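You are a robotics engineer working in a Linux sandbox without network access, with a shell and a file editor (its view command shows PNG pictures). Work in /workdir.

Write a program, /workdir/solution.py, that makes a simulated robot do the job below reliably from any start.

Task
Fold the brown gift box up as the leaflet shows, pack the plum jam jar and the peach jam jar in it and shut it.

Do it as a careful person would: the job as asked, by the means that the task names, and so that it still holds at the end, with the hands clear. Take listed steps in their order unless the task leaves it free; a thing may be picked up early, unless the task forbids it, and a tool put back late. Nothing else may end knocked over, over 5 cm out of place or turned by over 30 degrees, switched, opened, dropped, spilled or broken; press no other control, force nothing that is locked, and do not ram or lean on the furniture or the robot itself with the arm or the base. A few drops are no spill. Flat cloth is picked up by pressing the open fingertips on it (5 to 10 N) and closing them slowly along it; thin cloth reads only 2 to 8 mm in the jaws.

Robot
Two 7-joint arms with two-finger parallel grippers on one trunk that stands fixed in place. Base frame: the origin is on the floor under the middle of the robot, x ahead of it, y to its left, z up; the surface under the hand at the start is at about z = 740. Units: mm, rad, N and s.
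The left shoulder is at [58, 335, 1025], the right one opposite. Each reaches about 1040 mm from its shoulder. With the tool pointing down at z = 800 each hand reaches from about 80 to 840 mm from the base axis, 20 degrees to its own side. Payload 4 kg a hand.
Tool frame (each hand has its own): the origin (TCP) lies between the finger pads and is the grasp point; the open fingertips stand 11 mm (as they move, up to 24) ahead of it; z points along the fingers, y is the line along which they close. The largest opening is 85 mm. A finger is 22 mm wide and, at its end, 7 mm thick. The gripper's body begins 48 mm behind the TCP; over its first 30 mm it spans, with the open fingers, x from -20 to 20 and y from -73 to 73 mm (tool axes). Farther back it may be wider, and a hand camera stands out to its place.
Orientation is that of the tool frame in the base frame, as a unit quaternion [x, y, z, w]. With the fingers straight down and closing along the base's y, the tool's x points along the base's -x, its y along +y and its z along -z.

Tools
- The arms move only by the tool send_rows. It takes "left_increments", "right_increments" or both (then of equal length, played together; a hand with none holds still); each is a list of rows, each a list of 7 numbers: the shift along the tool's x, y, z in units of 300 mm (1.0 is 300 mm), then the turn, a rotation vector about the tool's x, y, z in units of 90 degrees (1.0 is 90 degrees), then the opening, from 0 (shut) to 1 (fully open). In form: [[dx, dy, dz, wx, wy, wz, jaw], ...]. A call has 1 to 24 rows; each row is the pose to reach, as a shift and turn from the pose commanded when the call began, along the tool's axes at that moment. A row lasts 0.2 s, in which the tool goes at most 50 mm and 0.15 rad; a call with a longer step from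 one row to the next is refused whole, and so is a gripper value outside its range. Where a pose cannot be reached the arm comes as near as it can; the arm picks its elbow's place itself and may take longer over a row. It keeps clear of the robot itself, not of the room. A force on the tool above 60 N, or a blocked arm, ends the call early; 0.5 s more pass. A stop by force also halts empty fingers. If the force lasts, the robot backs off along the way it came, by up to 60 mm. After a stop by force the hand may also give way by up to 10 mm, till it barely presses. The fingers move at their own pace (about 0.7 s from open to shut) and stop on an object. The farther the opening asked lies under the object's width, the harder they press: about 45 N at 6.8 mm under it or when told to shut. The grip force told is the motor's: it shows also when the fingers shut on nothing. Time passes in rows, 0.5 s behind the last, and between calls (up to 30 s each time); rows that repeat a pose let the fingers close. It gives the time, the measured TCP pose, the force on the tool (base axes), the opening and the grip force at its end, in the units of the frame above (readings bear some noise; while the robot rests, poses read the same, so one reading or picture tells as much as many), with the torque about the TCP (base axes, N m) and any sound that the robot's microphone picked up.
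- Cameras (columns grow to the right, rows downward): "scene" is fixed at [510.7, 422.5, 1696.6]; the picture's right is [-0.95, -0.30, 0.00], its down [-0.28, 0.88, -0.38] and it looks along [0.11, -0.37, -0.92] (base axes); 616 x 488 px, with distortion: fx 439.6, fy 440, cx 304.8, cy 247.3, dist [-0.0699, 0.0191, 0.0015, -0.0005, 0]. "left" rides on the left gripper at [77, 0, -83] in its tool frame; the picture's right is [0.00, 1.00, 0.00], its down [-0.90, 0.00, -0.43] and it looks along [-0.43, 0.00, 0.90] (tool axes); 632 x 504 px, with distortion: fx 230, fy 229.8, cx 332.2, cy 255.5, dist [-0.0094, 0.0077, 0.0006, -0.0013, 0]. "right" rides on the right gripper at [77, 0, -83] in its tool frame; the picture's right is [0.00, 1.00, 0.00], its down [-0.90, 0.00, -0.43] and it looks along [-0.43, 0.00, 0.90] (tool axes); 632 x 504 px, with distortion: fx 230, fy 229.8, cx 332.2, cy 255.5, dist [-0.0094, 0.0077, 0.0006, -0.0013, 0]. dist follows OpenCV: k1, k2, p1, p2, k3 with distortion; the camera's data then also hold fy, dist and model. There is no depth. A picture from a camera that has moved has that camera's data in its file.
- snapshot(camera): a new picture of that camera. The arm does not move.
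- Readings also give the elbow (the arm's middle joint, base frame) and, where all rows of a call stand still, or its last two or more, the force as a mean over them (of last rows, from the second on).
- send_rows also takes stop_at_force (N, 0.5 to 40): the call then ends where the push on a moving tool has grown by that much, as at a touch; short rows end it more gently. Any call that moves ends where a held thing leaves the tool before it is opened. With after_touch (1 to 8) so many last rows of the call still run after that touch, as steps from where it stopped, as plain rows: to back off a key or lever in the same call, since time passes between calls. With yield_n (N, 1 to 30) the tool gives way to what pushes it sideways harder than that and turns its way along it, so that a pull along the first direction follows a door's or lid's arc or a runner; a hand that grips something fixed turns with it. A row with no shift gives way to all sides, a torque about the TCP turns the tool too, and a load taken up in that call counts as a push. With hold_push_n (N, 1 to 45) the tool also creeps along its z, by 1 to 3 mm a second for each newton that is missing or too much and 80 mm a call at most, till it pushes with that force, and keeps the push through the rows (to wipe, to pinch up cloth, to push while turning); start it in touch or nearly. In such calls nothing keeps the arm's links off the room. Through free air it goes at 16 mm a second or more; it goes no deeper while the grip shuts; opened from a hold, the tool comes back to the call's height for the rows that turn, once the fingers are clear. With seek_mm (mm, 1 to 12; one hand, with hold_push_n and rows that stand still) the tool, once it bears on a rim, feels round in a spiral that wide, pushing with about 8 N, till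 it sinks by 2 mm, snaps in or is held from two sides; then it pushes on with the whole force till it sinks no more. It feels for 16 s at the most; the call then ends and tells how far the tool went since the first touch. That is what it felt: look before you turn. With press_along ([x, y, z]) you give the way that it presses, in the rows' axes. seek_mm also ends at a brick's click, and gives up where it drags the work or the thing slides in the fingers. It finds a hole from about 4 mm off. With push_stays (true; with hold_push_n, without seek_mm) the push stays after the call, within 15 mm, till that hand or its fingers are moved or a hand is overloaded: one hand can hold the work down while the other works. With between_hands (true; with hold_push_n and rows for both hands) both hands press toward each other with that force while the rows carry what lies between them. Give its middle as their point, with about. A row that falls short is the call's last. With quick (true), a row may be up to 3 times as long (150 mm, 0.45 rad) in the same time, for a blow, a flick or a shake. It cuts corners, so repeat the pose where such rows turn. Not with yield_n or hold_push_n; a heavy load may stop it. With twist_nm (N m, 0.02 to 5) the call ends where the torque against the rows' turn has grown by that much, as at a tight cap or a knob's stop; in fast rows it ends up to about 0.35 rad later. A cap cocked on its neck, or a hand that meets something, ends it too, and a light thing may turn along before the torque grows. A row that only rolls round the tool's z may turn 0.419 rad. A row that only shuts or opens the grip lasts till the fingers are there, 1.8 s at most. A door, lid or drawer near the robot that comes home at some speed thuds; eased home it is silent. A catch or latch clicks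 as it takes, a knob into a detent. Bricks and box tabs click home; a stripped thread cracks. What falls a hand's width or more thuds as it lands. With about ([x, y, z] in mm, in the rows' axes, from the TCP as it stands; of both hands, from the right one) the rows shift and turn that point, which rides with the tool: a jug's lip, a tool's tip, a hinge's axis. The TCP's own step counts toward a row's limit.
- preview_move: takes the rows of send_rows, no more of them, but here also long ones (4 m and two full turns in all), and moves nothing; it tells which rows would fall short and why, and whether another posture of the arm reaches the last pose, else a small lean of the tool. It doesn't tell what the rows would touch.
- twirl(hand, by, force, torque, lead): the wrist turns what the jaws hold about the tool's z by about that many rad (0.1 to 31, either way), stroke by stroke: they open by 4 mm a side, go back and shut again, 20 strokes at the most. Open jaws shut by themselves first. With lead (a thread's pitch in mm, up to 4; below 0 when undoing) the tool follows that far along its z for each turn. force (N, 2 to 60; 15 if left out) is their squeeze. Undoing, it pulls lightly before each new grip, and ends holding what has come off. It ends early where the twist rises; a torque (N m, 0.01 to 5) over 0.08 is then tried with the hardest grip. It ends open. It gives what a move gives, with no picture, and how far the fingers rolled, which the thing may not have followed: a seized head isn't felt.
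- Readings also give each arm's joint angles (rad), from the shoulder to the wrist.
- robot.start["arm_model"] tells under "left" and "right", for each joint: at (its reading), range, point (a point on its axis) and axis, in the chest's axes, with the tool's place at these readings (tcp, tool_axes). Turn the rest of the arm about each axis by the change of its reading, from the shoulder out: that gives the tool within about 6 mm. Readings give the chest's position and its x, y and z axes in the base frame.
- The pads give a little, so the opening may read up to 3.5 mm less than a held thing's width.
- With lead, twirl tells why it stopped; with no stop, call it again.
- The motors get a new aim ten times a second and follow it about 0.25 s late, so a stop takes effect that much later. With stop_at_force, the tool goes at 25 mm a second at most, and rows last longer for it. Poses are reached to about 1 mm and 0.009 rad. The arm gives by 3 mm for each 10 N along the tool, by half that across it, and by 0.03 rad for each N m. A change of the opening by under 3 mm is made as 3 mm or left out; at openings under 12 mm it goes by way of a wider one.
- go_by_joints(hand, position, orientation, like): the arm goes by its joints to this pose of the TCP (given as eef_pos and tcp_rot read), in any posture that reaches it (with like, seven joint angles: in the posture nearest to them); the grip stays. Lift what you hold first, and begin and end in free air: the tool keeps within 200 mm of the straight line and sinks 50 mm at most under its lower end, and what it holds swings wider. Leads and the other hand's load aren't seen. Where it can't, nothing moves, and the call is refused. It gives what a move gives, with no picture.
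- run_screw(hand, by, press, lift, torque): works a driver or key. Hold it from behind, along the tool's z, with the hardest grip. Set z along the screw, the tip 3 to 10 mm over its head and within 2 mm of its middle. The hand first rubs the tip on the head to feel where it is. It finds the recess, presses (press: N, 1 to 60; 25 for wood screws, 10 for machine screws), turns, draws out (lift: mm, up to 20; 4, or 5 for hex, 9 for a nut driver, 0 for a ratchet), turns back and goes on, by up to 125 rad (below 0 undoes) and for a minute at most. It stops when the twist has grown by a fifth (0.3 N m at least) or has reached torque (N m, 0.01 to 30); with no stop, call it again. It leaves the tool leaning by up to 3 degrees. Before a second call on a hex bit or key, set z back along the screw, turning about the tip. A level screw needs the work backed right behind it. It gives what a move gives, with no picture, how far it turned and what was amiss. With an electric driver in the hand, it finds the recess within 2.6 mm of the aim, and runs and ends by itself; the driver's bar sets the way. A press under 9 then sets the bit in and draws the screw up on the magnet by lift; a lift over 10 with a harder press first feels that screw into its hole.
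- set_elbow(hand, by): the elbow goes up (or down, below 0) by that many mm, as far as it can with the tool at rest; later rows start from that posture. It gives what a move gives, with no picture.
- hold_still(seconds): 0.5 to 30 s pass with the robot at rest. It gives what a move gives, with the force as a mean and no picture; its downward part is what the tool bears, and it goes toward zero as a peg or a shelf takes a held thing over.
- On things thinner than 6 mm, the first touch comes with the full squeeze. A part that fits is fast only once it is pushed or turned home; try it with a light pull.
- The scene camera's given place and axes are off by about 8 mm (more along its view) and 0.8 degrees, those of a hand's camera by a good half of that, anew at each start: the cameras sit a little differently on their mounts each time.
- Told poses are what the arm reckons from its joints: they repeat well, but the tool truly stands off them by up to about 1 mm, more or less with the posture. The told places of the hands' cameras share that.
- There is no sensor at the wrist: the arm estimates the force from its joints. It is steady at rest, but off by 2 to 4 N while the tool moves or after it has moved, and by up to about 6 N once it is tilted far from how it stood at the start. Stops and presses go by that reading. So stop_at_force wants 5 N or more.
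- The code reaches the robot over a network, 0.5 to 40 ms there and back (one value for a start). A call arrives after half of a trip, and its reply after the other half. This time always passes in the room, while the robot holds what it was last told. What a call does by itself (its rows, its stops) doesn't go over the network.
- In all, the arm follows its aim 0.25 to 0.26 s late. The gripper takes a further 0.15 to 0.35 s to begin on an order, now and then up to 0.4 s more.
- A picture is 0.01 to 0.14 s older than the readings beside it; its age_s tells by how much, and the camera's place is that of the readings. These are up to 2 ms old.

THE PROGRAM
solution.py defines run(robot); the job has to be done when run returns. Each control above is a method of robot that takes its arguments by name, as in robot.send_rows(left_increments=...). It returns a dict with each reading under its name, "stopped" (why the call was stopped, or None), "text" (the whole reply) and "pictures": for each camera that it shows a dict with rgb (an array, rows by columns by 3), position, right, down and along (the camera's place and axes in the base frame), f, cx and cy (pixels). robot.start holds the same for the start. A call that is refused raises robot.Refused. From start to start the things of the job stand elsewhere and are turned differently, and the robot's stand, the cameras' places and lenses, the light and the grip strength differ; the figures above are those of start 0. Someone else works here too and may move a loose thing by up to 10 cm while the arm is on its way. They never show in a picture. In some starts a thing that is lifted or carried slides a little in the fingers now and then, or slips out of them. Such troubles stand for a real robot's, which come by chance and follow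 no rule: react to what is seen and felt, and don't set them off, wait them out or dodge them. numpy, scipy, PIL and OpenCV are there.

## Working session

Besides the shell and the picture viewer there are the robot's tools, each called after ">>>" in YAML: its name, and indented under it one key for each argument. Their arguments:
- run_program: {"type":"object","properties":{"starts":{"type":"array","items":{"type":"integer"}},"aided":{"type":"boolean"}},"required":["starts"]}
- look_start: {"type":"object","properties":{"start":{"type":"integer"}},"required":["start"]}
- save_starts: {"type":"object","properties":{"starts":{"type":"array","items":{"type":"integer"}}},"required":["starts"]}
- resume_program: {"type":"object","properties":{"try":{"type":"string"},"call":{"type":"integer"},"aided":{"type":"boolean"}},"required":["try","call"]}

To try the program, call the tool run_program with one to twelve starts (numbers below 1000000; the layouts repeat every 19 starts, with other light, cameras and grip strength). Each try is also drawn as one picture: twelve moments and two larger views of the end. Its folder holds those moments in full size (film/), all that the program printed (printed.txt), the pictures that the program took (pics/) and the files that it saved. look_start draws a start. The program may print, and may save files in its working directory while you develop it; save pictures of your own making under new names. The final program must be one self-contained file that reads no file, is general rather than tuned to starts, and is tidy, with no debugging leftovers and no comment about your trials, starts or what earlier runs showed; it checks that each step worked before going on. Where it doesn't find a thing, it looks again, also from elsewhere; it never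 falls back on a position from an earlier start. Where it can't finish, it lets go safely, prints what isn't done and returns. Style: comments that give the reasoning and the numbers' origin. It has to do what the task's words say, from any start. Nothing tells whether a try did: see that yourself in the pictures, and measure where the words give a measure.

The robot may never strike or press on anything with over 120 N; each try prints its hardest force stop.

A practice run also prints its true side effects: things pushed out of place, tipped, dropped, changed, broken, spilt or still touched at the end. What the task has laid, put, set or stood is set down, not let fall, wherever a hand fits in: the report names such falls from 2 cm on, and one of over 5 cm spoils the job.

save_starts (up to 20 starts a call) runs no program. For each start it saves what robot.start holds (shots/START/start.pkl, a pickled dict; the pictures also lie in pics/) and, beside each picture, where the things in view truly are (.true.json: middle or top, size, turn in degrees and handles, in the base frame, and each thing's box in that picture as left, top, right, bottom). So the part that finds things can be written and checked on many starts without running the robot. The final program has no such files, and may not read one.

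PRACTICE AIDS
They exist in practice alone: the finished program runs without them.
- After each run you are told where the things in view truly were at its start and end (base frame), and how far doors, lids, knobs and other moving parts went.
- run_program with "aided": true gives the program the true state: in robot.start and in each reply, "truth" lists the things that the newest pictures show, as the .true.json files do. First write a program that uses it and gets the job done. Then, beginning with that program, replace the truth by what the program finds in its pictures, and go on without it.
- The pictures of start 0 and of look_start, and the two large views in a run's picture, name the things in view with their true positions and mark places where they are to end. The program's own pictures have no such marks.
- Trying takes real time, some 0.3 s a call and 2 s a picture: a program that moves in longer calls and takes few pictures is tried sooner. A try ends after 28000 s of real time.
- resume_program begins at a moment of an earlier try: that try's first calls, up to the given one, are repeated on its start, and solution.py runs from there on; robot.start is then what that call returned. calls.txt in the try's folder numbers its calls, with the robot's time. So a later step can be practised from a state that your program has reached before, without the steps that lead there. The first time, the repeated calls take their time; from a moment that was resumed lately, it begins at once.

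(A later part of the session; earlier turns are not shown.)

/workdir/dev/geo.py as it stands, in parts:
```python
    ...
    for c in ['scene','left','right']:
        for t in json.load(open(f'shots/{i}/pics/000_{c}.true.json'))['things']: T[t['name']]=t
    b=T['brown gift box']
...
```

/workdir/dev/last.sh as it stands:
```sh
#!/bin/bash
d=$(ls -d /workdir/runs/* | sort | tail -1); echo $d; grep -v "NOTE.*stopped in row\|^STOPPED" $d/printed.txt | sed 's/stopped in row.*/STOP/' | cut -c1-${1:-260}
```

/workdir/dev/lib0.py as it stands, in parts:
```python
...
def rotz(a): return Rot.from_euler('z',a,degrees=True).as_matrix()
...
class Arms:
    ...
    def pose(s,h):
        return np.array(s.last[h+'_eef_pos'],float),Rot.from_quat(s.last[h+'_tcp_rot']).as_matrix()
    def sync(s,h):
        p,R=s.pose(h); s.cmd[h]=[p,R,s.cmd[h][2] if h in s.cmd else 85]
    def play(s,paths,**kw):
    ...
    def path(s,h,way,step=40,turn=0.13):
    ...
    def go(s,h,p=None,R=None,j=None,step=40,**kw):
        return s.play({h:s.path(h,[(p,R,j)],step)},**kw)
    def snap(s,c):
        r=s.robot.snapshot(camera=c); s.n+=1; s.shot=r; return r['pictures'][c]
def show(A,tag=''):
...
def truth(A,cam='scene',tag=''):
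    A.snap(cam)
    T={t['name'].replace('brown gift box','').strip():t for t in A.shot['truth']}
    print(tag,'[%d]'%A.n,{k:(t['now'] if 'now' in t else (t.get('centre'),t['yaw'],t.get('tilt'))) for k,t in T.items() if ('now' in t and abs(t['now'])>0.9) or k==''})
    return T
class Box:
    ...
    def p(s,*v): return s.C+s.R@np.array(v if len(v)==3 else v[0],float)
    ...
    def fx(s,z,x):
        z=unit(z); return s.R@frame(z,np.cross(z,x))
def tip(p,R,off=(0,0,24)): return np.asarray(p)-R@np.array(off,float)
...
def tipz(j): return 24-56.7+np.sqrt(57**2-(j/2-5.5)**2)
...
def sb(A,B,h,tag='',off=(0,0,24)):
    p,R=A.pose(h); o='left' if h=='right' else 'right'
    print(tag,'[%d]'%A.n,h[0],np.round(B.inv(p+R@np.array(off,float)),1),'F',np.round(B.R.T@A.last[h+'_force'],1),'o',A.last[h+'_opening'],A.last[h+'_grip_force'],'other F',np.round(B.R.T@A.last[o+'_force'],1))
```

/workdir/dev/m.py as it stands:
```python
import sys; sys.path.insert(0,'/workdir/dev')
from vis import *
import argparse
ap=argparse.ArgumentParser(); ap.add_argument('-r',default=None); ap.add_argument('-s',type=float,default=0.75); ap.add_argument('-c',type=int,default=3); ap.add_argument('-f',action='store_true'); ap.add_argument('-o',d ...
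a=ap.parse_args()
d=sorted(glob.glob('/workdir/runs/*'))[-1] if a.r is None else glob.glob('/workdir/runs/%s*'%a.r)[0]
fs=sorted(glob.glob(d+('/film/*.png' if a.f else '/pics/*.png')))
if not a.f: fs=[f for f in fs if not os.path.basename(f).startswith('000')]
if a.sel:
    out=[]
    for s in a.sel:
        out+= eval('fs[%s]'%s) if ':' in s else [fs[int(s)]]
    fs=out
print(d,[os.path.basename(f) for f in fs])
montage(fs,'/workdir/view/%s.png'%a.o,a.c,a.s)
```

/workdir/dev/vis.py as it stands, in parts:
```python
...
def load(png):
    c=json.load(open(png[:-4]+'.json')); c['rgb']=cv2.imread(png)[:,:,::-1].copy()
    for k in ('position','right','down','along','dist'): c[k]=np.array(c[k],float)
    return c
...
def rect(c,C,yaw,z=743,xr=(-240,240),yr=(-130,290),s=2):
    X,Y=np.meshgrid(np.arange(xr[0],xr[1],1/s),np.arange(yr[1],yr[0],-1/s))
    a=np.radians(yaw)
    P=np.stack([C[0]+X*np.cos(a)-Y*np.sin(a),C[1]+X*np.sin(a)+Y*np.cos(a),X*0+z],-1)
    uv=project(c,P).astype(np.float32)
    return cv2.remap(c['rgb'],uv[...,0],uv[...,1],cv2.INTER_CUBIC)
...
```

>>> resume_program:
  try: "010_start3"
  call: 9
  aided: true

```text
start 3: the program ran to its end; ended at 42 s after 22 calls; force stops 0; side effects: gift box is still touched; picture: runs/011_start3/film.png
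truly, at the start (base frame, mm): brown gift box middle [572.0, 196.0, 741.0], turned -90.0 degrees; plum jam jar middle [549.0, -171.0, 763.0], turned -87.0 degrees; brown gift box inside top [576.0, 196.0, 743.0], turned -90.0 degrees; peach jam jar middle [636.0, -196.0, 763.0], turned -86.0 degrees; brown gift box left front ear middle [488.0, 310.0, 741.0], turned to -0.0 degrees (shut 90.0, open 0.0); brown gift box front wall middle [487.0, 197.0, 741.0], turned to 0.0 degrees (shut 90.0, open 0.0); brown gift box left outer wall middle [573.0, 321.0, 741.0], turned to -0.0 degrees (shut 90.0, open 0.0); brown gift box left wall top middle [573.0, 356.0, 741.0], turned to 0.0 degrees (shut 90.0, open 0.0); brown gift box left inner wall middle [573.0, 390.0, 741.0], turned to 0.0 degrees (shut 90.0, open 0.0); brown gift box right inner wall middle [571.0, 2.0, 741.0], turned to 0.0 degrees (shut 90.0, open 0.0); brown gift box right front ear middle [487.0, 83.0, 741.0], turned to -0.0 degrees (shut 90.0, open 0.0); brown gift box left back ear middle [657.0, 310.0, 741.0], turned to 0.0 degrees (shut 90.0, open 0.0); brown gift box back wall middle [658.0, 196.0, 741.0], turned to -0.0 degrees (shut 90.0, open 0.0); brown gift box right wall top middle [571.0, 36.0, 741.0], turned to 0.0 degrees (shut 90.0, open 0.0); brown gift box right outer wall middle [571.0, 71.0, 741.0], turned to -0.0 degrees (shut 90.0, open 0.0); brown gift box right back ear middle [656.0, 82.0, 741.0], turned to 0.0 degrees (shut 90.0, open 0.0)
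truly, at the end (base frame, mm): brown gift box middle [579.0, 200.0, 741.0], turned -91.0 degrees; plum jam jar middle [549.0, -171.0, 763.0], turned -87.0 degrees; brown gift box inside top [583.0, 200.0, 743.0], turned -91.0 degrees; peach jam jar middle [636.0, -196.0, 763.0], turned -86.0 degrees; brown gift box front wall middle [494.0, 201.0, 742.0], turned to 1.0 degrees (shut 90.0, open 0.0); brown gift box back wall middle [665.0, 198.0, 742.0], turned to 0.0 degrees (shut 90.0, open 0.0); brown gift box right outer wall middle [576.0, 75.0, 742.0], turned to 0.0 degrees (shut 90.0, open 0.0); brown gift box right back ear middle [661.0, 84.0, 742.0], turned to 0.0 degrees (shut 90.0, open 0.0); brown gift box left front ear middle [497.0, 315.0, 742.0], turned to 0.0 degrees (shut 90.0, open 0.0); brown gift box right wall top middle [576.0, 40.0, 742.0], turned to -0.0 degrees (shut 90.0, open 0.0); brown gift box left outer wall middle [581.0, 325.0, 742.0], turned to 0.0 degrees (shut 90.0, open 0.0); brown gift box right front ear middle [493.0, 88.0, 742.0], turned to 0.0 degrees (shut 90.0, open 0.0); brown gift box lid middle [748.0, 196.0, 742.0], turned to -0.0 degrees (shut 90.0, open 0.0); brown gift box left wall top middle [582.0, 359.0, 742.0], turned to -0.0 degrees (shut 90.0, open 0.0); brown gift box right inner wall middle [575.0, 6.0, 742.0], turned to -0.0 degrees (shut 90.0, open 0.0); brown gift box right lid wing middle [746.0, 91.0, 742.0], turned to 0.0 degrees (shut 90.0, open 0.0)
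truly, parts that move: brown gift box left front ear turns from 90 (shut) to 0 (open) degrees: -0 at the start, -0 to -0 on the way, 0 at the end; brown gift box front wall turns from 90 (shut) to 0 (open) degrees: 0 at the start, 0 to 12.2 on the way, 1 at the end; brown gift box left outer wall turns from 90 (shut) to 0 (open) degrees: -0 at the start, -0 to -0 on the way, 0 at the end; brown gift box left wall top turns from 90 (shut) to 0 (open) degrees: 0 at the start, 0 to 0 on the way, -0 at the end; brown gift box left inner wall turns from 90 (shut) to 0 (open) degrees: 0 at the start, 0 to 0 on the way, 0 at the end; brown gift box right inner wall turns from 90 (shut) to 0 (open) degrees: 0 at the start, 0 to 0 on the way, -0 at the end; brown gift box right front ear turns from 90 (shut) to 0 (open) degrees: -0 at the start, -0 to -0 on the way, 0 at the end; brown gift box left back ear turns from 90 (shut) to 0 (open) degrees: 0 at the start, 0 to 0 on the way, 0 at the end
  OFF[1] left [ 9.2  0.5 -0.1] 0.014 [0.239, 0.67, -0.028, 2.011, 0.122, 0.375, -1.936] [-7.3, 2.9, 4.6]
0 [1] l [ -28.2 -114.2    0.4] F [-2.9 -7.3  4.6] o 31.2 3.3 other F [ 6.1 -4.  29.4]
15 [2] l [ -29.3 -111.6   13.8] F [-2.  -5.4 -1.3] o 30.8 3.4 other F [ 5.6 -3.2 29.5]
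  OFF[3] left [11.6 -2.3  2.2] 0.014 [0.211, 0.627, -0.047, 1.937, 0.105, 0.483, -1.904] [-0.4, 2.1, 2.7]
30 [3] l [-27.  -93.5  30.5] F [-2.1 -0.4  2.7] o 30.0 0.0 other F [ 5.  -2.6 29.4]
 [4] {'': ([579.0, 199.0, 741.0], -91.0, 0), 'front wall': 1.0}
50 [5] l [-27.3 -79.6  47.5] F [-0.5  0.5  2. ] o 30.0 0.2 other F [ 4.9 -2.6 29.5]
 [6] {'': ([579.0, 199.0, 741.0], -91.0, 0), 'front wall': 1.0}
off [7] l [ -30.6 -125.3   39.7] F [-2.2  0.3  4. ] o 30.0 0.0 other F [ 5.  -2.5 29.6]
 [8] {'': ([579.0, 199.0, 741.0], -91.0, 0), 'front wall': 1.0}
on [10] l [-30.1 -89.9  35. ] F [-0.2 -1.   2.1] o 30.0 0.2 other F [ 4.8 -2.4 29.4]
on [11] l [-30.2 -70.1  34.7] F [-1.  -0.1  2.3] o 30.0 0.1 other F [ 4.8 -2.4 29.5]
 [12] {'': ([579.0, 200.0, 741.0], -91.0, 0), 'front wall': 1.0}
off [13] l [-30.4 -95.5  34.6] F [-1.6 -0.   1.7] o 30.0 0.1 other F [ 4.6 -2.2 29.5]
 [14] {'': ([579.0, 200.0, 741.0], -91.0, 0), 'front wall': 1.0}
on [15] l [-29.7 -54.7  35. ] F [-0.5  0.3  2.2] o 30.0 0.0 other F [ 4.5 -2.3 29.4]
 [16] {'': ([579.0, 200.0, 741.0], -91.0, 0), 'front wall': 1.0}
off [17] l [-30. -80.  35.] F [-1.3  1.9  1.6] o 30.0 0.0 other F [ 4.5 -2.2 29.4]
 [18] {'': ([579.0, 200.0, 741.0], -91.0, 0), 'front wall': 1.0}
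on [19] l [-30.3 -40.2  34.6] F [-1.5  1.   3.8] o 30.0 0.1 other F [ 4.5 -2.3 29.4]
 [20] {'': ([579.0, 200.0, 741.0], -91.0, 0), 'front wall': 1.0}
off [21] l [-30.  -65.6  35.2] F [-0.4 -0.1  3. ] o 30.0 0.0 other F [ 4.8 -2.5 29.8]
 [22] {'': ([579.0, 200.0, 741.0], -91.0, 0), 'front wall': 1.0}
```

```bash
cd /workdir; dev/last.sh | head -12; python3 dev/m.py -c 3 -s 0.7
```

```text
/workdir/runs/011_start3
  OFF[1] left [ 9.2  0.5 -0.1] 0.014 [0.239, 0.67, -0.028, 2.011, 0.122, 0.375, -1.936] [-7.3, 2.9, 4.6]
0 [1] l [ -28.2 -114.2    0.4] F [-2.9 -7.3  4.6] o 31.2 3.3 other F [ 6.1 -4.  29.4]
15 [2] l [ -29.3 -111.6   13.8] F [-2.  -5.4 -1.3] o 30.8 3.4 other F [ 5.6 -3.2 29.5]
  OFF[3] left [11.6 -2.3  2.2] 0.014 [0.211, 0.627, -0.047, 1.937, 0.105, 0.483, -1.904] [-0.4, 2.1, 2.7]
30 [3] l [-27.  -93.5  30.5] F [-2.1 -0.4  2.7] o 30.0 0.0 other F [ 5.  -2.6 29.4]
 [4] {'': ([579.0, 199.0, 741.0], -91.0, 0), 'front wall': 1.0}
50 [5] l [-27.3 -79.6  47.5] F [-0.5  0.5  2. ] o 30.0 0.2 other F [ 4.9 -2.6 29.5]
 [6] {'': ([579.0, 199.0, 741.0], -91.0, 0), 'front wall': 1.0}
off [7] l [ -30.6 -125.3   39.7] F [-2.2  0.3  4. ] o 30.0 0.0 other F [ 5.  -2.5 29.6]
 [8] {'': ([579.0, 199.0, 741.0], -91.0, 0), 'front wall': 1.0}
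on [10] l [-30.1 -89.9  35. ] F [-0.2 -1.   2.1] o 30.0 0.2 other F [ 4.8 -2.4 29.4]
/workdir/runs/011_start3 ['018_left.png', '020_left.png', '022_left.png', '027_left.png', '029_left.png', '031_left.png', '034_left.png', '036_left.png', '038_left.png']
```

```bash
cd /workdir; cat > dev/e3.py <<'E'
def run(robot):
    A=Arms(robot); A.cmd['left'][2]=30; A.cmd['right'][2]=0
    B=Box((576,199),-90.3)
    j=30
    Rl=B.fx([0.0,0.1,-1],[-1,0,0]); off=(0,-j/2,tipz(j))
    X=-30
    def arc(a0,a1,r,f=None):
        p0=A.cmd['left'][0]
        a=np.radians(np.linspace(a0,a1,7))
        m=a.mean()
        kw={} if f is None else dict(hold_push_n=f,press_along=[float(v) for v in Rl.T@B.R@[0,np.cos(m),-np.sin(m)]])
        d=[B.R@np.array([0,-r*(np.cos(t)-np.cos(a[0])),r*(np.sin(t)-np.sin(a[0]))]) for t in a[1:]]
        A.play({'left':A.path('left',[(p0+v,None,None) for v in d])},**kw); sb(A,B,'left',a1,off); A.sync('left')
    arc(0,0,61,8);arc(0,0,61,15)
    arc(0,10,61,15); arc(10,20,61,15); arc(20,35,61,15);arc(35,50,61,15); T=truth(A,'left')
    if T['front wall']['now']<20: return
    B=Box(T['']['centre'],-90.5)
    A.go('left',tip(B.p(X,-125,45),Rl,off));  sb(A,B,'left','off',off); truth(A,'left')
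    A.go('left',tip(B.p(X,-125,10),Rl,off));
    A.go('left',tip(B.p(X,-110,10),Rl,off));
    A.go('left',tip(B.p(X,-90,25),Rl,off),step=10);  sb(A,B,'left','on',off)
    for y in (-70,-55,-40):
        A.go('left',tip(B.p(X,y,35),Rl,off),step=5);  sb(A,B,'left','on',off); truth(A,'left')
        A.go('left',tip(B.p(X,y-25,35),Rl,off),step=10);  sb(A,B,'left','off',off); truth(A,'left')
E
cat dev/lib0.py dev/e3.py > solution.py
```

```text
(no output)
```

>>> resume_program:
  try: "010_start3"
  call: 9
  aided: true

```text
start 3: the program ran to its end; ended at 46 s after 24 calls; force stops 0; side effects: gift box is still touched; gift box front is still touched; picture: runs/012_start3/film.png
truly, at the start (base frame, mm): brown gift box middle [572.0, 196.0, 741.0], turned -90.0 degrees; plum jam jar middle [549.0, -171.0, 763.0], turned -87.0 degrees; brown gift box inside top [576.0, 196.0, 743.0], turned -90.0 degrees; peach jam jar middle [636.0, -196.0, 763.0], turned -86.0 degrees; brown gift box left front ear middle [488.0, 310.0, 741.0], turned to -0.0 degrees (shut 90.0, open 0.0); brown gift box front wall middle [487.0, 197.0, 741.0], turned to 0.0 degrees (shut 90.0, open 0.0); brown gift box left outer wall middle [573.0, 321.0, 741.0], turned to -0.0 degrees (shut 90.0, open 0.0); brown gift box left wall top middle [573.0, 356.0, 741.0], turned to 0.0 degrees (shut 90.0, open 0.0); brown gift box left inner wall middle [573.0, 390.0, 741.0], turned to 0.0 degrees (shut 90.0, open 0.0); brown gift box right inner wall middle [571.0, 2.0, 741.0], turned to 0.0 degrees (shut 90.0, open 0.0); brown gift box right front ear middle [487.0, 83.0, 741.0], turned to -0.0 degrees (shut 90.0, open 0.0); brown gift box left back ear middle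 [657.0, 310.0, 741.0], turned to 0.0 degrees (shut 90.0, open 0.0); brown gift box back wall middle [658.0, 196.0, 741.0], turned to -0.0 degrees (shut 90.0, open 0.0); brown gift box right wall top middle [571.0, 36.0, 741.0], turned to 0.0 degrees (shut 90.0, open 0.0); brown gift box right outer wall middle [571.0, 71.0, 741.0], turned to -0.0 degrees (shut 90.0, open 0.0); brown gift box right back ear middle [656.0, 82.0, 741.0], turned to 0.0 degrees (shut 90.0, open 0.0)
truly, at the end (base frame, mm): brown gift box middle [592.0, 199.0, 741.0], turned -94.0 degrees; plum jam jar middle [549.0, -171.0, 763.0], turned -87.0 degrees; brown gift box inside top [596.0, 199.0, 743.0], turned -94.0 degrees; peach jam jar middle [636.0, -196.0, 763.0], turned -86.0 degrees; brown gift box front wall middle [530.0, 203.0, 772.0], turned to 75.2 degrees (shut 90.0, open 0.0); brown gift box back wall middle [678.0, 194.0, 742.0], turned to 0.0 degrees (shut 90.0, open 0.0); brown gift box right outer wall middle [584.0, 75.0, 742.0], turned to 0.1 degrees (shut 90.0, open 0.0); brown gift box left front ear middle [538.0, 317.0, 771.0], turned to 0.0 degrees (shut 90.0, open 0.0); brown gift box right back ear middle [669.0, 80.0, 742.0], turned to 0.1 degrees (shut 90.0, open 0.0); brown gift box right front ear middle [523.0, 90.0, 771.0], turned to 0.0 degrees (shut 90.0, open 0.0); brown gift box right wall top middle [582.0, 40.0, 742.0], turned to 0.0 degrees (shut 90.0, open 0.0); brown gift box left outer wall middle [600.0, 324.0, 742.0], turned to 0.1 degrees (shut 90.0, open 0.0); brown gift box lid middle [761.0, 188.0, 742.0], turned to -0.0 degrees (shut 90.0, open 0.0); brown gift box left wall top middle [603.0, 359.0, 742.0], turned to -0.0 degrees (shut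 90.0, open 0.0); brown gift box right inner wall middle [579.0, 6.0, 742.0], turned to -0.0 degrees (shut 90.0, open 0.0); brown gift box right lid wing middle [754.0, 83.0, 742.0], turned to 0.0 degrees (shut 90.0, open 0.0)
truly, parts that move: brown gift box left front ear turns from 90 (shut) to 0 (open) degrees: -0 at the start, -0 to -0 on the way, 0 at the end; brown gift box front wall turns from 90 (shut) to 0 (open) degrees: 0 at the start, 0 to 102.8 on the way, 75.2 at the end; brown gift box left outer wall turns from 90 (shut) to 0 (open) degrees: -0 at the start, -0 to 0.1 on the way, 0.1 at the end; brown gift box left wall top turns from 90 (shut) to 0 (open) degrees: 0 at the start, 0 to 0 on the way, -0 at the end; brown gift box left inner wall turns from 90 (shut) to 0 (open) degrees: 0 at the start, 0 to 0 on the way, 0 at the end; brown gift box right inner wall turns from 90 (shut) to 0 (open) degrees: 0 at the start, 0 to 0 on the way, -0 at the end; brown gift box right front ear turns from 90 (shut) to 0 (open) degrees: -0 at the start, -0 to -0 on the way, 0 at the end; brown gift box left back ear turns from 90 (shut) to 0 (open) degrees: 0 at the start, 0 to 0.1 on the way, 0.1 at the end
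0 [1] l [ -28.1 -115.5    0.5] F [-2.4 -5.3  3.6] o 30.8 2.5 other F [ 6.9 -5.3 30. ]
0 [2] l [ -29.6 -109.9    0.3] F [ -2.2 -11.8   7.4] o 31.9 5.8 other F [ 5.6 -1.7 28.2]
10 [3] l [ -30.8 -103.3    8.1] F [ -3.3 -12.6   2.5] o 31.5 6.1 other F [ 5.6  1.7 29.2]
20 [4] l [ -31.1 -100.5   16.6] F [ -5.6 -13.7   1.5] o 31.9 6.6 other F [ 4.6  2.8 28.2]
35 [5] l [-31.1 -92.7  32.6] F [ -5.1 -15.6   6.7] o 32.3 8.1 other F [ 4.6  3.2 29.1]
50 [6] l [-30.4 -79.2  49. ] F [ -4.6 -12.3  11.3] o 31.9 6.1 other F [ 4.6  3.3 29.2]
 [7] {'': ([588.0, 199.0, 741.0], -92.0, 0), 'front wall': 50.5}
off [8] l [ -27.6 -119.1   42.2] F [-0.7  0.7  2.3] o 30.0 0.1 other F [ 5.   2.7 30. ]
 [9] {'': ([588.0, 199.0, 741.0], -92.0, 0), 'front wall': 20.9}
  NOTE[12] stopped in row 3 (left hand): the held thing left the tool; the commanded pose is now the measured one
on [12] l [-27.3 -94.1  18.1] F [-0.8 -3.1  0.8] o 29.3 0.8 other F [ 4.1  3.3 29.7]
on [13] l [-29.1 -69.9  35.7] F [ 0.2 -3.   1.2] o 29.3 1.8 other F [ 3.9  3.4 29.7]
 [14] {'': ([592.0, 199.0, 741.0], -94.0, 0), 'front wall': 69.2}
off [15] l [-30.2 -93.9  35.9] F [-1.5  0.9  1.3] o 29.3 0.6 other F [ 4.1  3.3 29.8]
 [16] {'': ([592.0, 199.0, 741.0], -94.0, 0), 'front wall': 44.7}
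on [17] l [-29.5 -56.1  36.6] F [-0.8 -2.5  4.7] o 29.6 0.7 other F [ 3.9  3.4 29.6]
 [18] {'': ([592.0, 199.0, 741.0], -94.0, 0), 'front wall': 82.2}
off [19] l [-30.4 -79.4  35.7] F [-1.7  0.7  1.1] o 29.3 0.3 other F [ 4.   3.2 29.8]
 [20] {'': ([592.0, 199.0, 741.0], -94.0, 0), 'front wall': 60.5}
on [21] l [-28.5 -41.5  37.4] F [-0.4 -5.8  2.9] o 29.6 2.2 other F [ 3.9  3.3 29.7]
 [22] {'': ([592.0, 199.0, 741.0], -94.0, 0), 'front wall': 102.8}
off [23] l [-29.9 -63.6  36.4] F [-0.7  0.2  1.7] o 29.3 0.1 other F [ 3.9  3.4 29.9]
 [24] {'': ([592.0, 199.0, 741.0], -94.0, 0), 'front wall': 75.3}
```

```bash
cd /workdir; dev/last.sh | head -12; python3 dev/m.py -c 3 -s 0.7
```

```text
/workdir/runs/012_start3
0 [1] l [ -28.1 -115.5    0.5] F [-2.4 -5.3  3.6] o 30.8 2.5 other F [ 6.9 -5.3 30. ]
0 [2] l [ -29.6 -109.9    0.3] F [ -2.2 -11.8   7.4] o 31.9 5.8 other F [ 5.6 -1.7 28.2]
10 [3] l [ -30.8 -103.3    8.1] F [ -3.3 -12.6   2.5] o 31.5 6.1 other F [ 5.6  1.7 29.2]
20 [4] l [ -31.1 -100.5   16.6] F [ -5.6 -13.7   1.5] o 31.9 6.6 other F [ 4.6  2.8 28.2]
35 [5] l [-31.1 -92.7  32.6] F [ -5.1 -15.6   6.7] o 32.3 8.1 other F [ 4.6  3.2 29.1]
50 [6] l [-30.4 -79.2  49. ] F [ -4.6 -12.3  11.3] o 31.9 6.1 other F [ 4.6  3.3 29.2]
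 [7] {'': ([588.0, 199.0, 741.0], -92.0, 0), 'front wall': 50.5}
off [8] l [ -27.6 -119.1   42.2] F [-0.7  0.7  2.3] o 30.0 0.1 other F [ 5.   2.7 30. ]
 [9] {'': ([588.0, 199.0, 741.0], -92.0, 0), 'front wall': 20.9}
on [12] l [-27.3 -94.1  18.1] F [-0.8 -3.1  0.8] o 29.3 0.8 other F [ 4.1  3.3 29.7]
on [13] l [-29.1 -69.9  35.7] F [ 0.2 -3.   1.2] o 29.3 1.8 other F [ 3.9  3.4 29.7]
/workdir/runs/012_start3 ['022_left.png', '024_left.png', '030_left.png', '032_left.png', '034_left.png', '037_left.png', '039_left.png', '041_left.png']
```

>>> save_starts:
  starts: [19,20,21,22,23,24,25,26,27,28,29,30,31,32,33,34,35,36,37]

```text
shots/19: start.pkl, pics/000_scene.true.json, pics/000_right.true.json, pics/000_left.true.json
shots/20: start.pkl, pics/000_scene.true.json, pics/000_right.true.json, pics/000_left.true.json
shots/21: start.pkl, pics/000_scene.true.json, pics/000_right.true.json, pics/000_left.true.json
shots/22: start.pkl, pics/000_scene.true.json, pics/000_right.true.json, pics/000_left.true.json
shots/23: start.pkl, pics/000_scene.true.json, pics/000_right.true.json, pics/000_left.true.json
shots/24: start.pkl, pics/000_scene.true.json, pics/000_right.true.json, pics/000_left.true.json
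shots/25: start.pkl, pics/000_scene.true.json, pics/000_right.true.json, pics/000_left.true.json
shots/26: start.pkl, pics/000_scene.true.json, pics/000_right.true.json, pics/000_left.true.json
shots/27: start.pkl, pics/000_scene.true.json, pics/000_right.true.json, pics/000_left.true.json
shots/28: start.pkl, pics/000_scene.true.json, pics/000_right.true.json, pics/000_left.true.json
shots/29: start.pkl, pics/000_scene.true.json, pics/000_right.true.json, pics/000_left.true.json
shots/30: start.pkl, pics/000_scene.true.json, pics/000_right.true.json, pics/000_left.true.json
shots/31: start.pkl, pics/000_scene.true.json, pics/000_right.true.json, pics/000_left.true.json
shots/32: start.pkl, pics/000_scene.true.json, pics/000_right.true.json, pics/000_left.true.json
shots/33: start.pkl, pics/000_scene.true.json, pics/000_right.true.json, pics/000_left.true.json
shots/34: start.pkl, pics/000_scene.true.json, pics/000_right.true.json, pics/000_left.true.json
shots/35: start.pkl, pics/000_scene.true.json, pics/000_right.true.json, pics/000_left.true.json
shots/36: start.pkl, pics/000_scene.true.json, pics/000_right.true.json, pics/000_left.true.json
shots/37: start.pkl, pics/000_scene.true.json, pics/000_right.true.json, pics/000_left.true.json
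```

```bash
cd /workdir; python3 - <<'E'
import sys; sys.path.insert(0,'dev')
from vis import *
import pickle
ims=[]
for i in range(19):
    c=load(f'shots/{i}/pics/000_scene.png')
    im=rect(c,(0,0),-90,z=741,xr=(-550,450),yr=(150,1000),s=0.38)[:,:,::-1].copy()
    for x in range(200,1000,100):
        for y in range(-400,600,100):
            cv2.circle(im,(int((550-y)*.38),int((1000-x)*.38)),2 if (x==500 or y==0) else 1,(0,0,255) if (x==500 or y==0) else (255,0,0),-1)
    cv2.putText(im,str(i),(5,25),0,0.9,(0,0,255),2)
    ims.append(im)
ims.append(ims[0]*0)
cv2.imwrite('view/a.png',np.vstack([np.hstack(ims[k:k+5]) for k in range(0,20,5)]))
for i in (0,19,1,20,4,23,10,29):
    T={}
    for c in ['scene','left','right']:
        for t in json.load(open(f'shots/{i}/pics/000_{c}.true.json'))['things']: T[t['name']]=t
    s=pickle.load(open(f'shots/{i}/start.pkl','rb'))
    print(i,[(t.get('centre'),t['yaw']) for n,t in T.items() if 'size' in t and 'centre' in t],s['left_eef_pos'],s['pictures']['scene']['position'],s['pictures']['left']['f'],s['pictures']['left']['rgb'].shape)
E
```

```text
0 [([523.0, 163.0, 741.0], -51.0), ([575.0, -193.0, 763.0], -53.0), ([650.0, -180.0, 763.0], -90.0)] [494.1, 225.1, 1058.7] [ 510.7  422.5 1696.6] 230.0 (504, 632, 3)
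19 [([523.0, 163.0, 741.0], -51.0), ([575.0, -193.0, 763.0], -53.0), ([650.0, -180.0, 763.0], -90.0)] [467.2, 278.4, 1038.0] [ 311.1  -87.4 1710.3] 230.0 (504, 632, 3)
1 [([499.0, 26.0, 741.0], -97.0), ([463.0, -220.0, 763.0], -100.0), ([598.0, -261.0, 763.0], -111.0)] [519.9, 158.0, 992.5] [ 453.6  -86.4 1779. ] 230.0 (504, 632, 3)
20 [([499.0, 26.0, 741.0], -97.0), ([463.0, -220.0, 763.0], -100.0), ([598.0, -261.0, 763.0], -111.0)] [524.7, 141.5, 987.3] [ 500.9 -298.6 1743.7] 230.0 (504, 632, 3)
4 [([482.0, 148.0, 741.0], -10.0), ([473.0, -42.0, 763.0], -63.0), ([550.0, -80.0, 763.0], -90.0), ([856.0, 309.0, 873.0], -87.0)] [538.7, 320.7, 975.4] [ 329.4   61.  1769.4] 230.0 (504, 632, 3)
23 [([482.0, 148.0, 741.0], -10.0), ([473.0, -42.0, 763.0], -63.0), ([550.0, -80.0, 763.0], -90.0)] [447.0, 309.3, 1069.3] [ 323.3  -63.3 1710.8] 230.0 (504, 632, 3)
10 [([415.0, 189.0, 741.0], -98.0), ([357.0, -161.0, 763.0], -84.0), ([476.0, -112.0, 763.0], -92.0)] [485.6, 243.4, 985.9] [ 127.6   33.8 1749.2] 230.0 (504, 632, 3)
29 [([415.0, 189.0, 741.0], -98.0), ([357.0, -161.0, 763.0], -84.0), ([476.0, -112.0, 763.0], -92.0)] [513.3, 360.5, 1013.6] [ 271.2  298.8 1761.3] 230.0 (504, 632, 3)
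```

View /workdir/view/a.png

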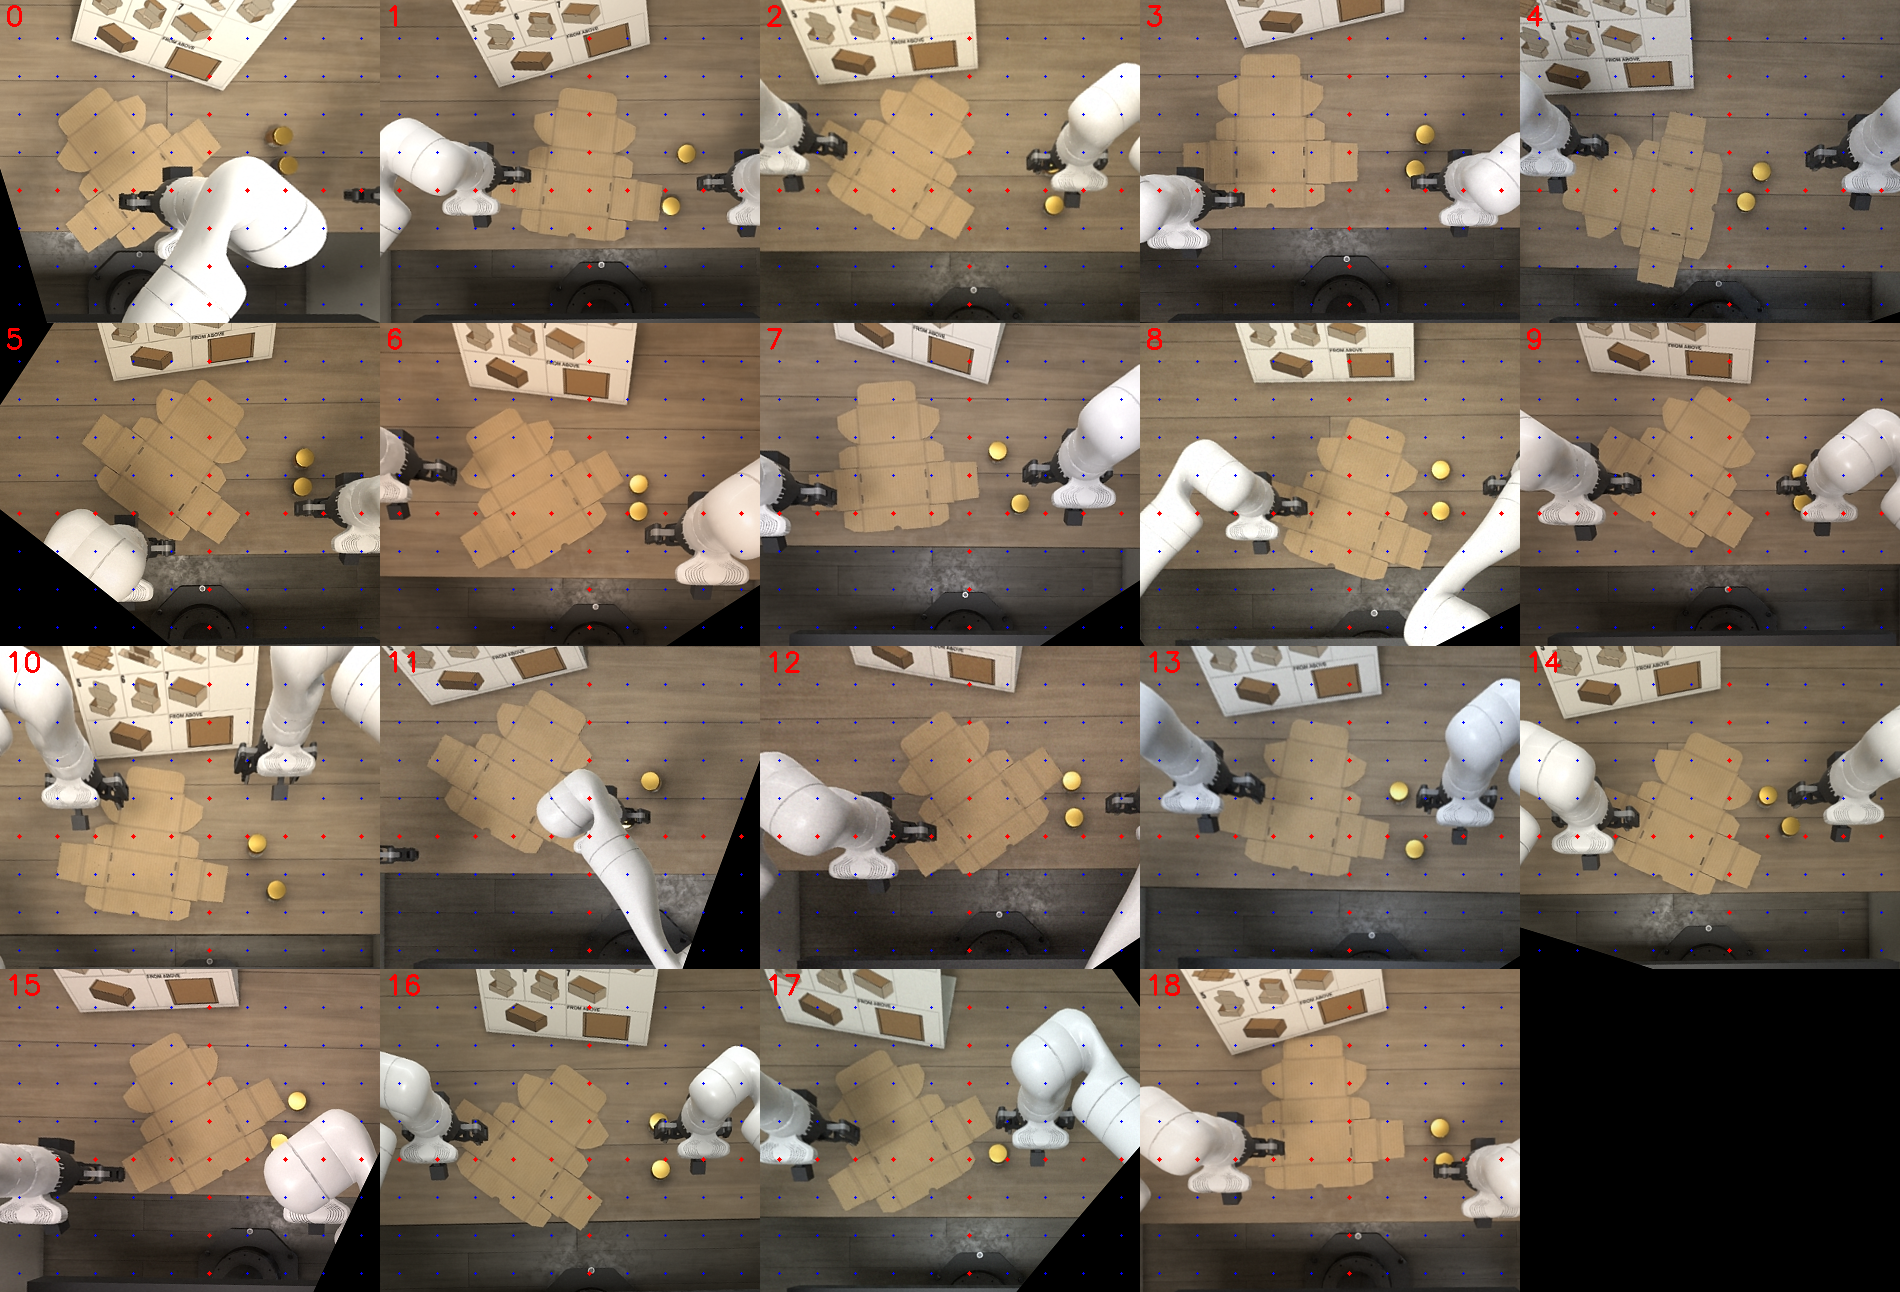

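```bash
cd /workdir; cat > dev/e4.py <<'E'
def run(robot):
    A=Arms(robot)
    B=Box((572.3,196.2),-90.3)
    h='left'
    def rep(tag):
        p,R=A.pose(h); c=A.cmd[h]
        print(tag,'cmd-meas',np.round(c[0]-p,1),'rot',np.round(Rot.from_matrix(c[1]@R.T).as_rotvec(),3),'F',A.last[h+'_force'],'T',A.last[h+'_ft_torque'],A.last[h+'_opening'],A.last[h+'_grip_force'],p,A.last[h+'_joint angles'])
    R=B.fx([0,0,-1],[0,-1,0]); j=80; off=(0,0,tipz(j))
    A.go(h,tip(B.p(0,0,30),R,off),R,j); 
    A.go(h,tip(B.p(0,0,5),R,off)); rep('free')
    for z in (3,2,1,0,-1):
        A.go(h,tip(B.p(0,0,z),R,off)); rep(z)
    truth(A,'left')
    p=A.cmd[h][0]
    A.go(h,p+[-40,0,0],step=8); rep('drag'); truth(A,'left')
    p=A.cmd[h][0]
    A.play({h:A.path(h,[(p,rotz(30)@R,None)],turn=0.06)}); rep('rot'); truth(A,'left')
    A.play({h:A.path(h,[(p+[-30,-100,0],R,None)],step=10,turn=0.06)}); rep('rot+'); truth(A,'left')
    p=A.cmd[h][0]
    A.go(h,p+[0,0,-4]); rep('press')
    for d in ([-3,0,0],[0,0,0],[0,3,0],[0,0,0],[0,-3,0],[0,0,0]):
        A.go(h,p+[0,0,-4]+d); rep(d)
    truth(A,'left')
E
cat dev/lib0.py dev/e4.py > solution.py
```

```text
(no output)
```

>>> run_program:
  starts: [3]
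  aided: true

```text
start 3: the program ran to its end; ended at 22 s after 22 calls; force stops 0; side effects: gift box is still touched; picture: runs/014_start3/film.png
truly, at the start (base frame, mm): brown gift box middle [572.0, 196.0, 741.0], turned -90.0 degrees; plum jam jar middle [549.0, -171.0, 763.0], turned -87.0 degrees; brown gift box inside top [576.0, 196.0, 743.0], turned -90.0 degrees; peach jam jar middle [636.0, -196.0, 763.0], turned -86.0 degrees; brown gift box left front ear middle [488.0, 310.0, 741.0], turned to -0.0 degrees (shut 90.0, open 0.0); brown gift box front wall middle [487.0, 197.0, 741.0], turned to 0.0 degrees (shut 90.0, open 0.0); brown gift box left outer wall middle [573.0, 321.0, 741.0], turned to -0.0 degrees (shut 90.0, open 0.0); brown gift box left wall top middle [573.0, 356.0, 741.0], turned to 0.0 degrees (shut 90.0, open 0.0); brown gift box left inner wall middle [573.0, 390.0, 741.0], turned to 0.0 degrees (shut 90.0, open 0.0); brown gift box right inner wall middle [571.0, 2.0, 741.0], turned to 0.0 degrees (shut 90.0, open 0.0); brown gift box right front ear middle [487.0, 83.0, 741.0], turned to -0.0 degrees (shut 90.0, open 0.0); brown gift box left back ear middle [657.0, 310.0, 741.0], turned to 0.0 degrees (shut 90.0, open 0.0); brown gift box back wall middle [658.0, 196.0, 741.0], turned to -0.0 degrees (shut 90.0, open 0.0); brown gift box right wall top middle [571.0, 36.0, 741.0], turned to 0.0 degrees (shut 90.0, open 0.0); brown gift box right outer wall middle [571.0, 71.0, 741.0], turned to -0.0 degrees (shut 90.0, open 0.0); brown gift box right back ear middle [656.0, 82.0, 741.0], turned to 0.0 degrees (shut 90.0, open 0.0)
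truly, at the end (base frame, mm): brown gift box middle [524.0, 129.0, 741.0], turned -94.0 degrees; plum jam jar middle [549.0, -171.0, 763.0], turned -87.0 degrees; brown gift box inside top [528.0, 129.0, 743.0], turned -94.0 degrees; peach jam jar middle [636.0, -196.0, 763.0], turned -86.0 degrees; brown gift box front wall middle [439.0, 135.0, 742.0], turned to 0.0 degrees (shut 90.0, open 0.0); brown gift box right outer wall middle [515.0, 4.0, 741.0], turned to 0.0 degrees (shut 90.0, open 0.0); brown gift box right front ear middle [432.0, 21.0, 742.0], turned to 0.1 degrees (shut 90.0, open 0.0); brown gift box back wall middle [609.0, 123.0, 741.0], turned to -0.0 degrees (shut 90.0, open 0.0); brown gift box right wall top middle [513.0, -30.0, 742.0], turned to 0.0 degrees (shut 90.0, open 0.0); brown gift box right back ear middle [600.0, 10.0, 742.0], turned to 0.1 degrees (shut 90.0, open 0.0); brown gift box right inner wall middle [511.0, -65.0, 742.0], turned to 0.0 degrees (shut 90.0, open 0.0); brown gift box left outer wall middle [532.0, 254.0, 742.0], turned to 0.0 degrees (shut 90.0, open 0.0); brown gift box left front ear middle [448.0, 248.0, 742.0], turned to 0.0 degrees (shut 90.0, open 0.0); brown gift box left back ear middle [615.0, 237.0, 742.0], turned to 0.0 degrees (shut 90.0, open 0.0); brown gift box lid middle [693.0, 118.0, 741.0], turned to 0.0 degrees (shut 90.0, open 0.0); brown gift box left wall top middle [535.0, 289.0, 742.0], turned to -0.0 degrees (shut 90.0, open 0.0)
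truly, parts that move: brown gift box left front ear turns from 90 (shut) to 0 (open) degrees: -0 at the start, -0 to -0 on the way, 0 at the end; brown gift box front wall turns from 90 (shut) to 0 (open) degrees: 0 at the start, 0 to 0 on the way, 0 at the end; brown gift box left outer wall turns from 90 (shut) to 0 (open) degrees: -0 at the start, -0 to -0 on the way, 0 at the end; brown gift box left wall top turns from 90 (shut) to 0 (open) degrees: 0 at the start, 0 to 0 on the way, -0 at the end; brown gift box left inner wall turns from 90 (shut) to 0 (open) degrees: 0 at the start, 0 to 0 on the way, 0 at the end; brown gift box right inner wall turns from 90 (shut) to 0 (open) degrees: 0 at the start, 0 to 0 on the way, 0 at the end; brown gift box right front ear turns from 90 (shut) to 0 (open) degrees: -0 at the start, -0 to 0.1 on the way, 0.1 at the end; brown gift box left back ear turns from 90 (shut) to 0 (open) degrees: 0 at the start, 0 to 0 on the way, 0 at the end
 0.785, 0.909, 2.302]
0 cmd-meas [-0.5  0.  -2.7] rot [-0.002  0.006  0.001] F [1.5, 1.0, 7.8] T [-0.17, 0.2, 0.25] 80.9 1.0 [572.8 196.2 755.4] [-0.141, 1.005, -0.719, 1.532, 0.787, 0.909, 2.3]
-1 cmd-meas [-0.5 -0.1 -3.6] rot [-0.002  0.006  0.001] F [0.9, 1.1, 9.4] T [-0.11, 0.19, 0.24] 81.3 2.8 [572.8 196.3 755.3] [-0.141, 1.005, -0.719, 1.532, 0.787, 0.909, 2.3]
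 [8] {'': ([572.0, 196.0, 741.0], -90.0, 0)}
drag cmd-meas [-1.9  0.6 -3.7] rot [-0.002  0.008  0.001] F [3.2, 0.2, 8.5] T [-0.15, 0.02, 0.33] 81.3 2.3 [534.2 195.6 755.4] [-0.145, 0.948, -0.709, 1.677, 0.808, 0.827, 2.217]
 [10] {'': ([539.0, 196.0, 741.0], -90.0, 0)}
rot cmd-meas [-1.4 -0.5 -3.8] rot [-0.003  0.005  0.005] F [2.0, 1.2, 8.8] T [0.12, 0.17, 0.1] 80.6 2.3 [533.7 196.7 755.5] [-0.082, 0.904, -0.588, 1.679, 0.684, 0.771, 1.792]
 [12] {'': ([538.0, 195.0, 741.0], -90.0, 0)}
rot+ cmd-meas [-1.5 -1.9 -3.7] rot [-0.006  0.006 -0.005] F [0.8, 4.8, 11.6] T [-0.06, 0.26, 0.17] 80.9 3.3 [503.8  98.1 755.4] [0.079, 0.955, -0.695, 1.642, 0.785, 0.845, 2.03]
 [14] {'': ([524.0, 129.0, 742.0], -94.0, 0)}
press cmd-meas [-1.1 -1.  -6.9] rot [-0.01   0.008 -0.003] F [0.8, 4.6, 16.6] T [0.2, 0.24, 0.15] 82.1 7.2 [503.4  97.2 754.6] [0.086, 0.955, -0.689, 1.642, 0.789, 0.843, 2.023]
  OFF[16] left [4.1 1.2 6.9] 0.015 [0.086, 0.951, -0.688, 1.649, 0.794, 0.836, 2.018] [5.6, 3.4, 16.6]
[-3, 0, 0] cmd-meas [0. 0. 0.] rot [0. 0. 0.] F [5.6, 3.4, 16.6] T [0.14, 0.2, 0.09] 81.7 6.3 [503.4  97.4 754.6] [0.086, 0.951, -0.688, 1.649, 0.794, 0.836, 2.018]
[0, 0, 0] cmd-meas [-1.1 -0.7 -6.5] rot [-0.006 -0.002 -0.   ] F [4.2, 7.7, 28.7] T [0.09, 0.39, -0.06] 82.5 14.0 [503.4  96.9 754.2] [0.089, 0.955, -0.686, 1.642, 0.792, 0.843, 2.019]
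[0, 3, 0] cmd-meas [-1.4  1.5 -6.4] rot [-0.    -0.002 -0.   ] F [3.9, 3.2, 27.9] T [0.41, 0.29, 0.0] 83.2 13.1 [503.7  97.7 754.1] [0.082, 0.955, -0.689, 1.648, 0.792, 0.834, 2.021]
[0, 0, 0] cmd-meas [-1.1 -0.3 -6.3] rot [-0.008 -0.002 -0.   ] F [3.3, 5.7, 27.9] T [0.64, 0.05, -0.09] 82.8 12.9 [503.4  96.5 754. ] [0.093, 0.955, -0.684, 1.641, 0.792, 0.845, 2.018]
[0, -3, 0] cmd-meas [-1.1 -2.8 -6.2] rot [-0.012  0.    -0.002] F [3.8, 9.4, 28.2] T [0.68, 0.18, 0.03] 83.2 16.1 [503.4  96.  753.9] [0.098, 0.955, -0.682, 1.641, 0.794, 0.846, 2.012]
[0, 0, 0] cmd-meas [-1.   0.2 -6.3] rot [-0.012  0.004 -0.002] F [4.1, 4.6, 28.2] T [0.69, 0.24, 0.11] 83.2 12.7 [503.3  96.  754. ] [0.098, 0.953, -0.681, 1.646, 0.798, 0.841, 2.009]
 [22] {'': ([524.0, 129.0, 741.0], -94.0, 0)}
```

```bash
cd /workdir; dev/last.sh | head -12
```

```text
/workdir/runs/014_start3
free cmd-meas [ 0.3 -0.5 -0.2] rot [-0.002  0.002  0.001] F [0.2, 0.8, 3.1] T [-0.02, 0.2, 0.22] 80.6 0.1 [572.  196.7 757.9] [-0.143, 1.002, -0.724, 1.529, 0.782, 0.918, 2.306]
3 cmd-meas [-0.4 -0.1 -0.2] rot [-0.002  0.002  0.001] F [0.6, 0.9, 2.8] T [-0.09, 0.13, 0.14] 80.6 0.0 [572.7 196.3 755.9] [-0.143, 1.005, -0.721, 1.529, 0.785, 0.915, 2.304]
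2 cmd-meas [-0.5 -0.2 -0.9] rot [-0.002  0.004  0.001] F [1.6, 1.0, 6.1] T [-0.19, 0.18, 0.25] 80.6 1.1 [572.8 196.4 755.6] [-0.143, 1.005, -0.721, 1.531, 0.785, 0.909, 2.302]
1 cmd-meas [-0.5 -0.2 -1.9] rot [-0.002  0.004  0.001] F [1.5, 1.0, 6.2] T [-0.18, 0.2, 0.22] 80.6 0.4 [572.8 196.4 755.6] [-0.143, 1.005, -0.721, 1.531, 0.785, 0.909, 2.302]
0 cmd-meas [-0.5  0.  -2.7] rot [-0.002  0.006  0.001] F [1.5, 1.0, 7.8] T [-0.17, 0.2, 0.25] 80.9 1.0 [572.8 196.2 755.4] [-0.141, 1.005, -0.719, 1.532, 0.787, 0.909, 2.3]
-1 cmd-meas [-0.5 -0.1 -3.6] rot [-0.002  0.006  0.001] F [0.9, 1.1, 9.4] T [-0.11, 0.19, 0.24] 81.3 2.8 [572.8 196.3 755.3] [-0.141, 1.005, -0.719, 1.532, 0.787, 0.909, 2.3]
 [8] {'': ([572.0, 196.0, 741.0], -90.0, 0)}
drag cmd-meas [-1.9  0.6 -3.7] rot [-0.002  0.008  0.001] F [3.2, 0.2, 8.5] T [-0.15, 0.02, 0.33] 81.3 2.3 [534.2 195.6 755.4] [-0.145, 0.948, -0.709, 1.677, 0.808, 0.827, 2.217]
 [10] {'': ([539.0, 196.0, 741.0], -90.0, 0)}
rot cmd-meas [-1.4 -0.5 -3.8] rot [-0.003  0.005  0.005] F [2.0, 1.2, 8.8] T [0.12, 0.17, 0.1] 80.6 2.3 [533.7 196.7 755.5] [-0.082, 0.904, -0.588, 1.679, 0.684, 0.771, 1.792]
 [12] {'': ([538.0, 195.0, 741.0], -90.0, 0)}
```

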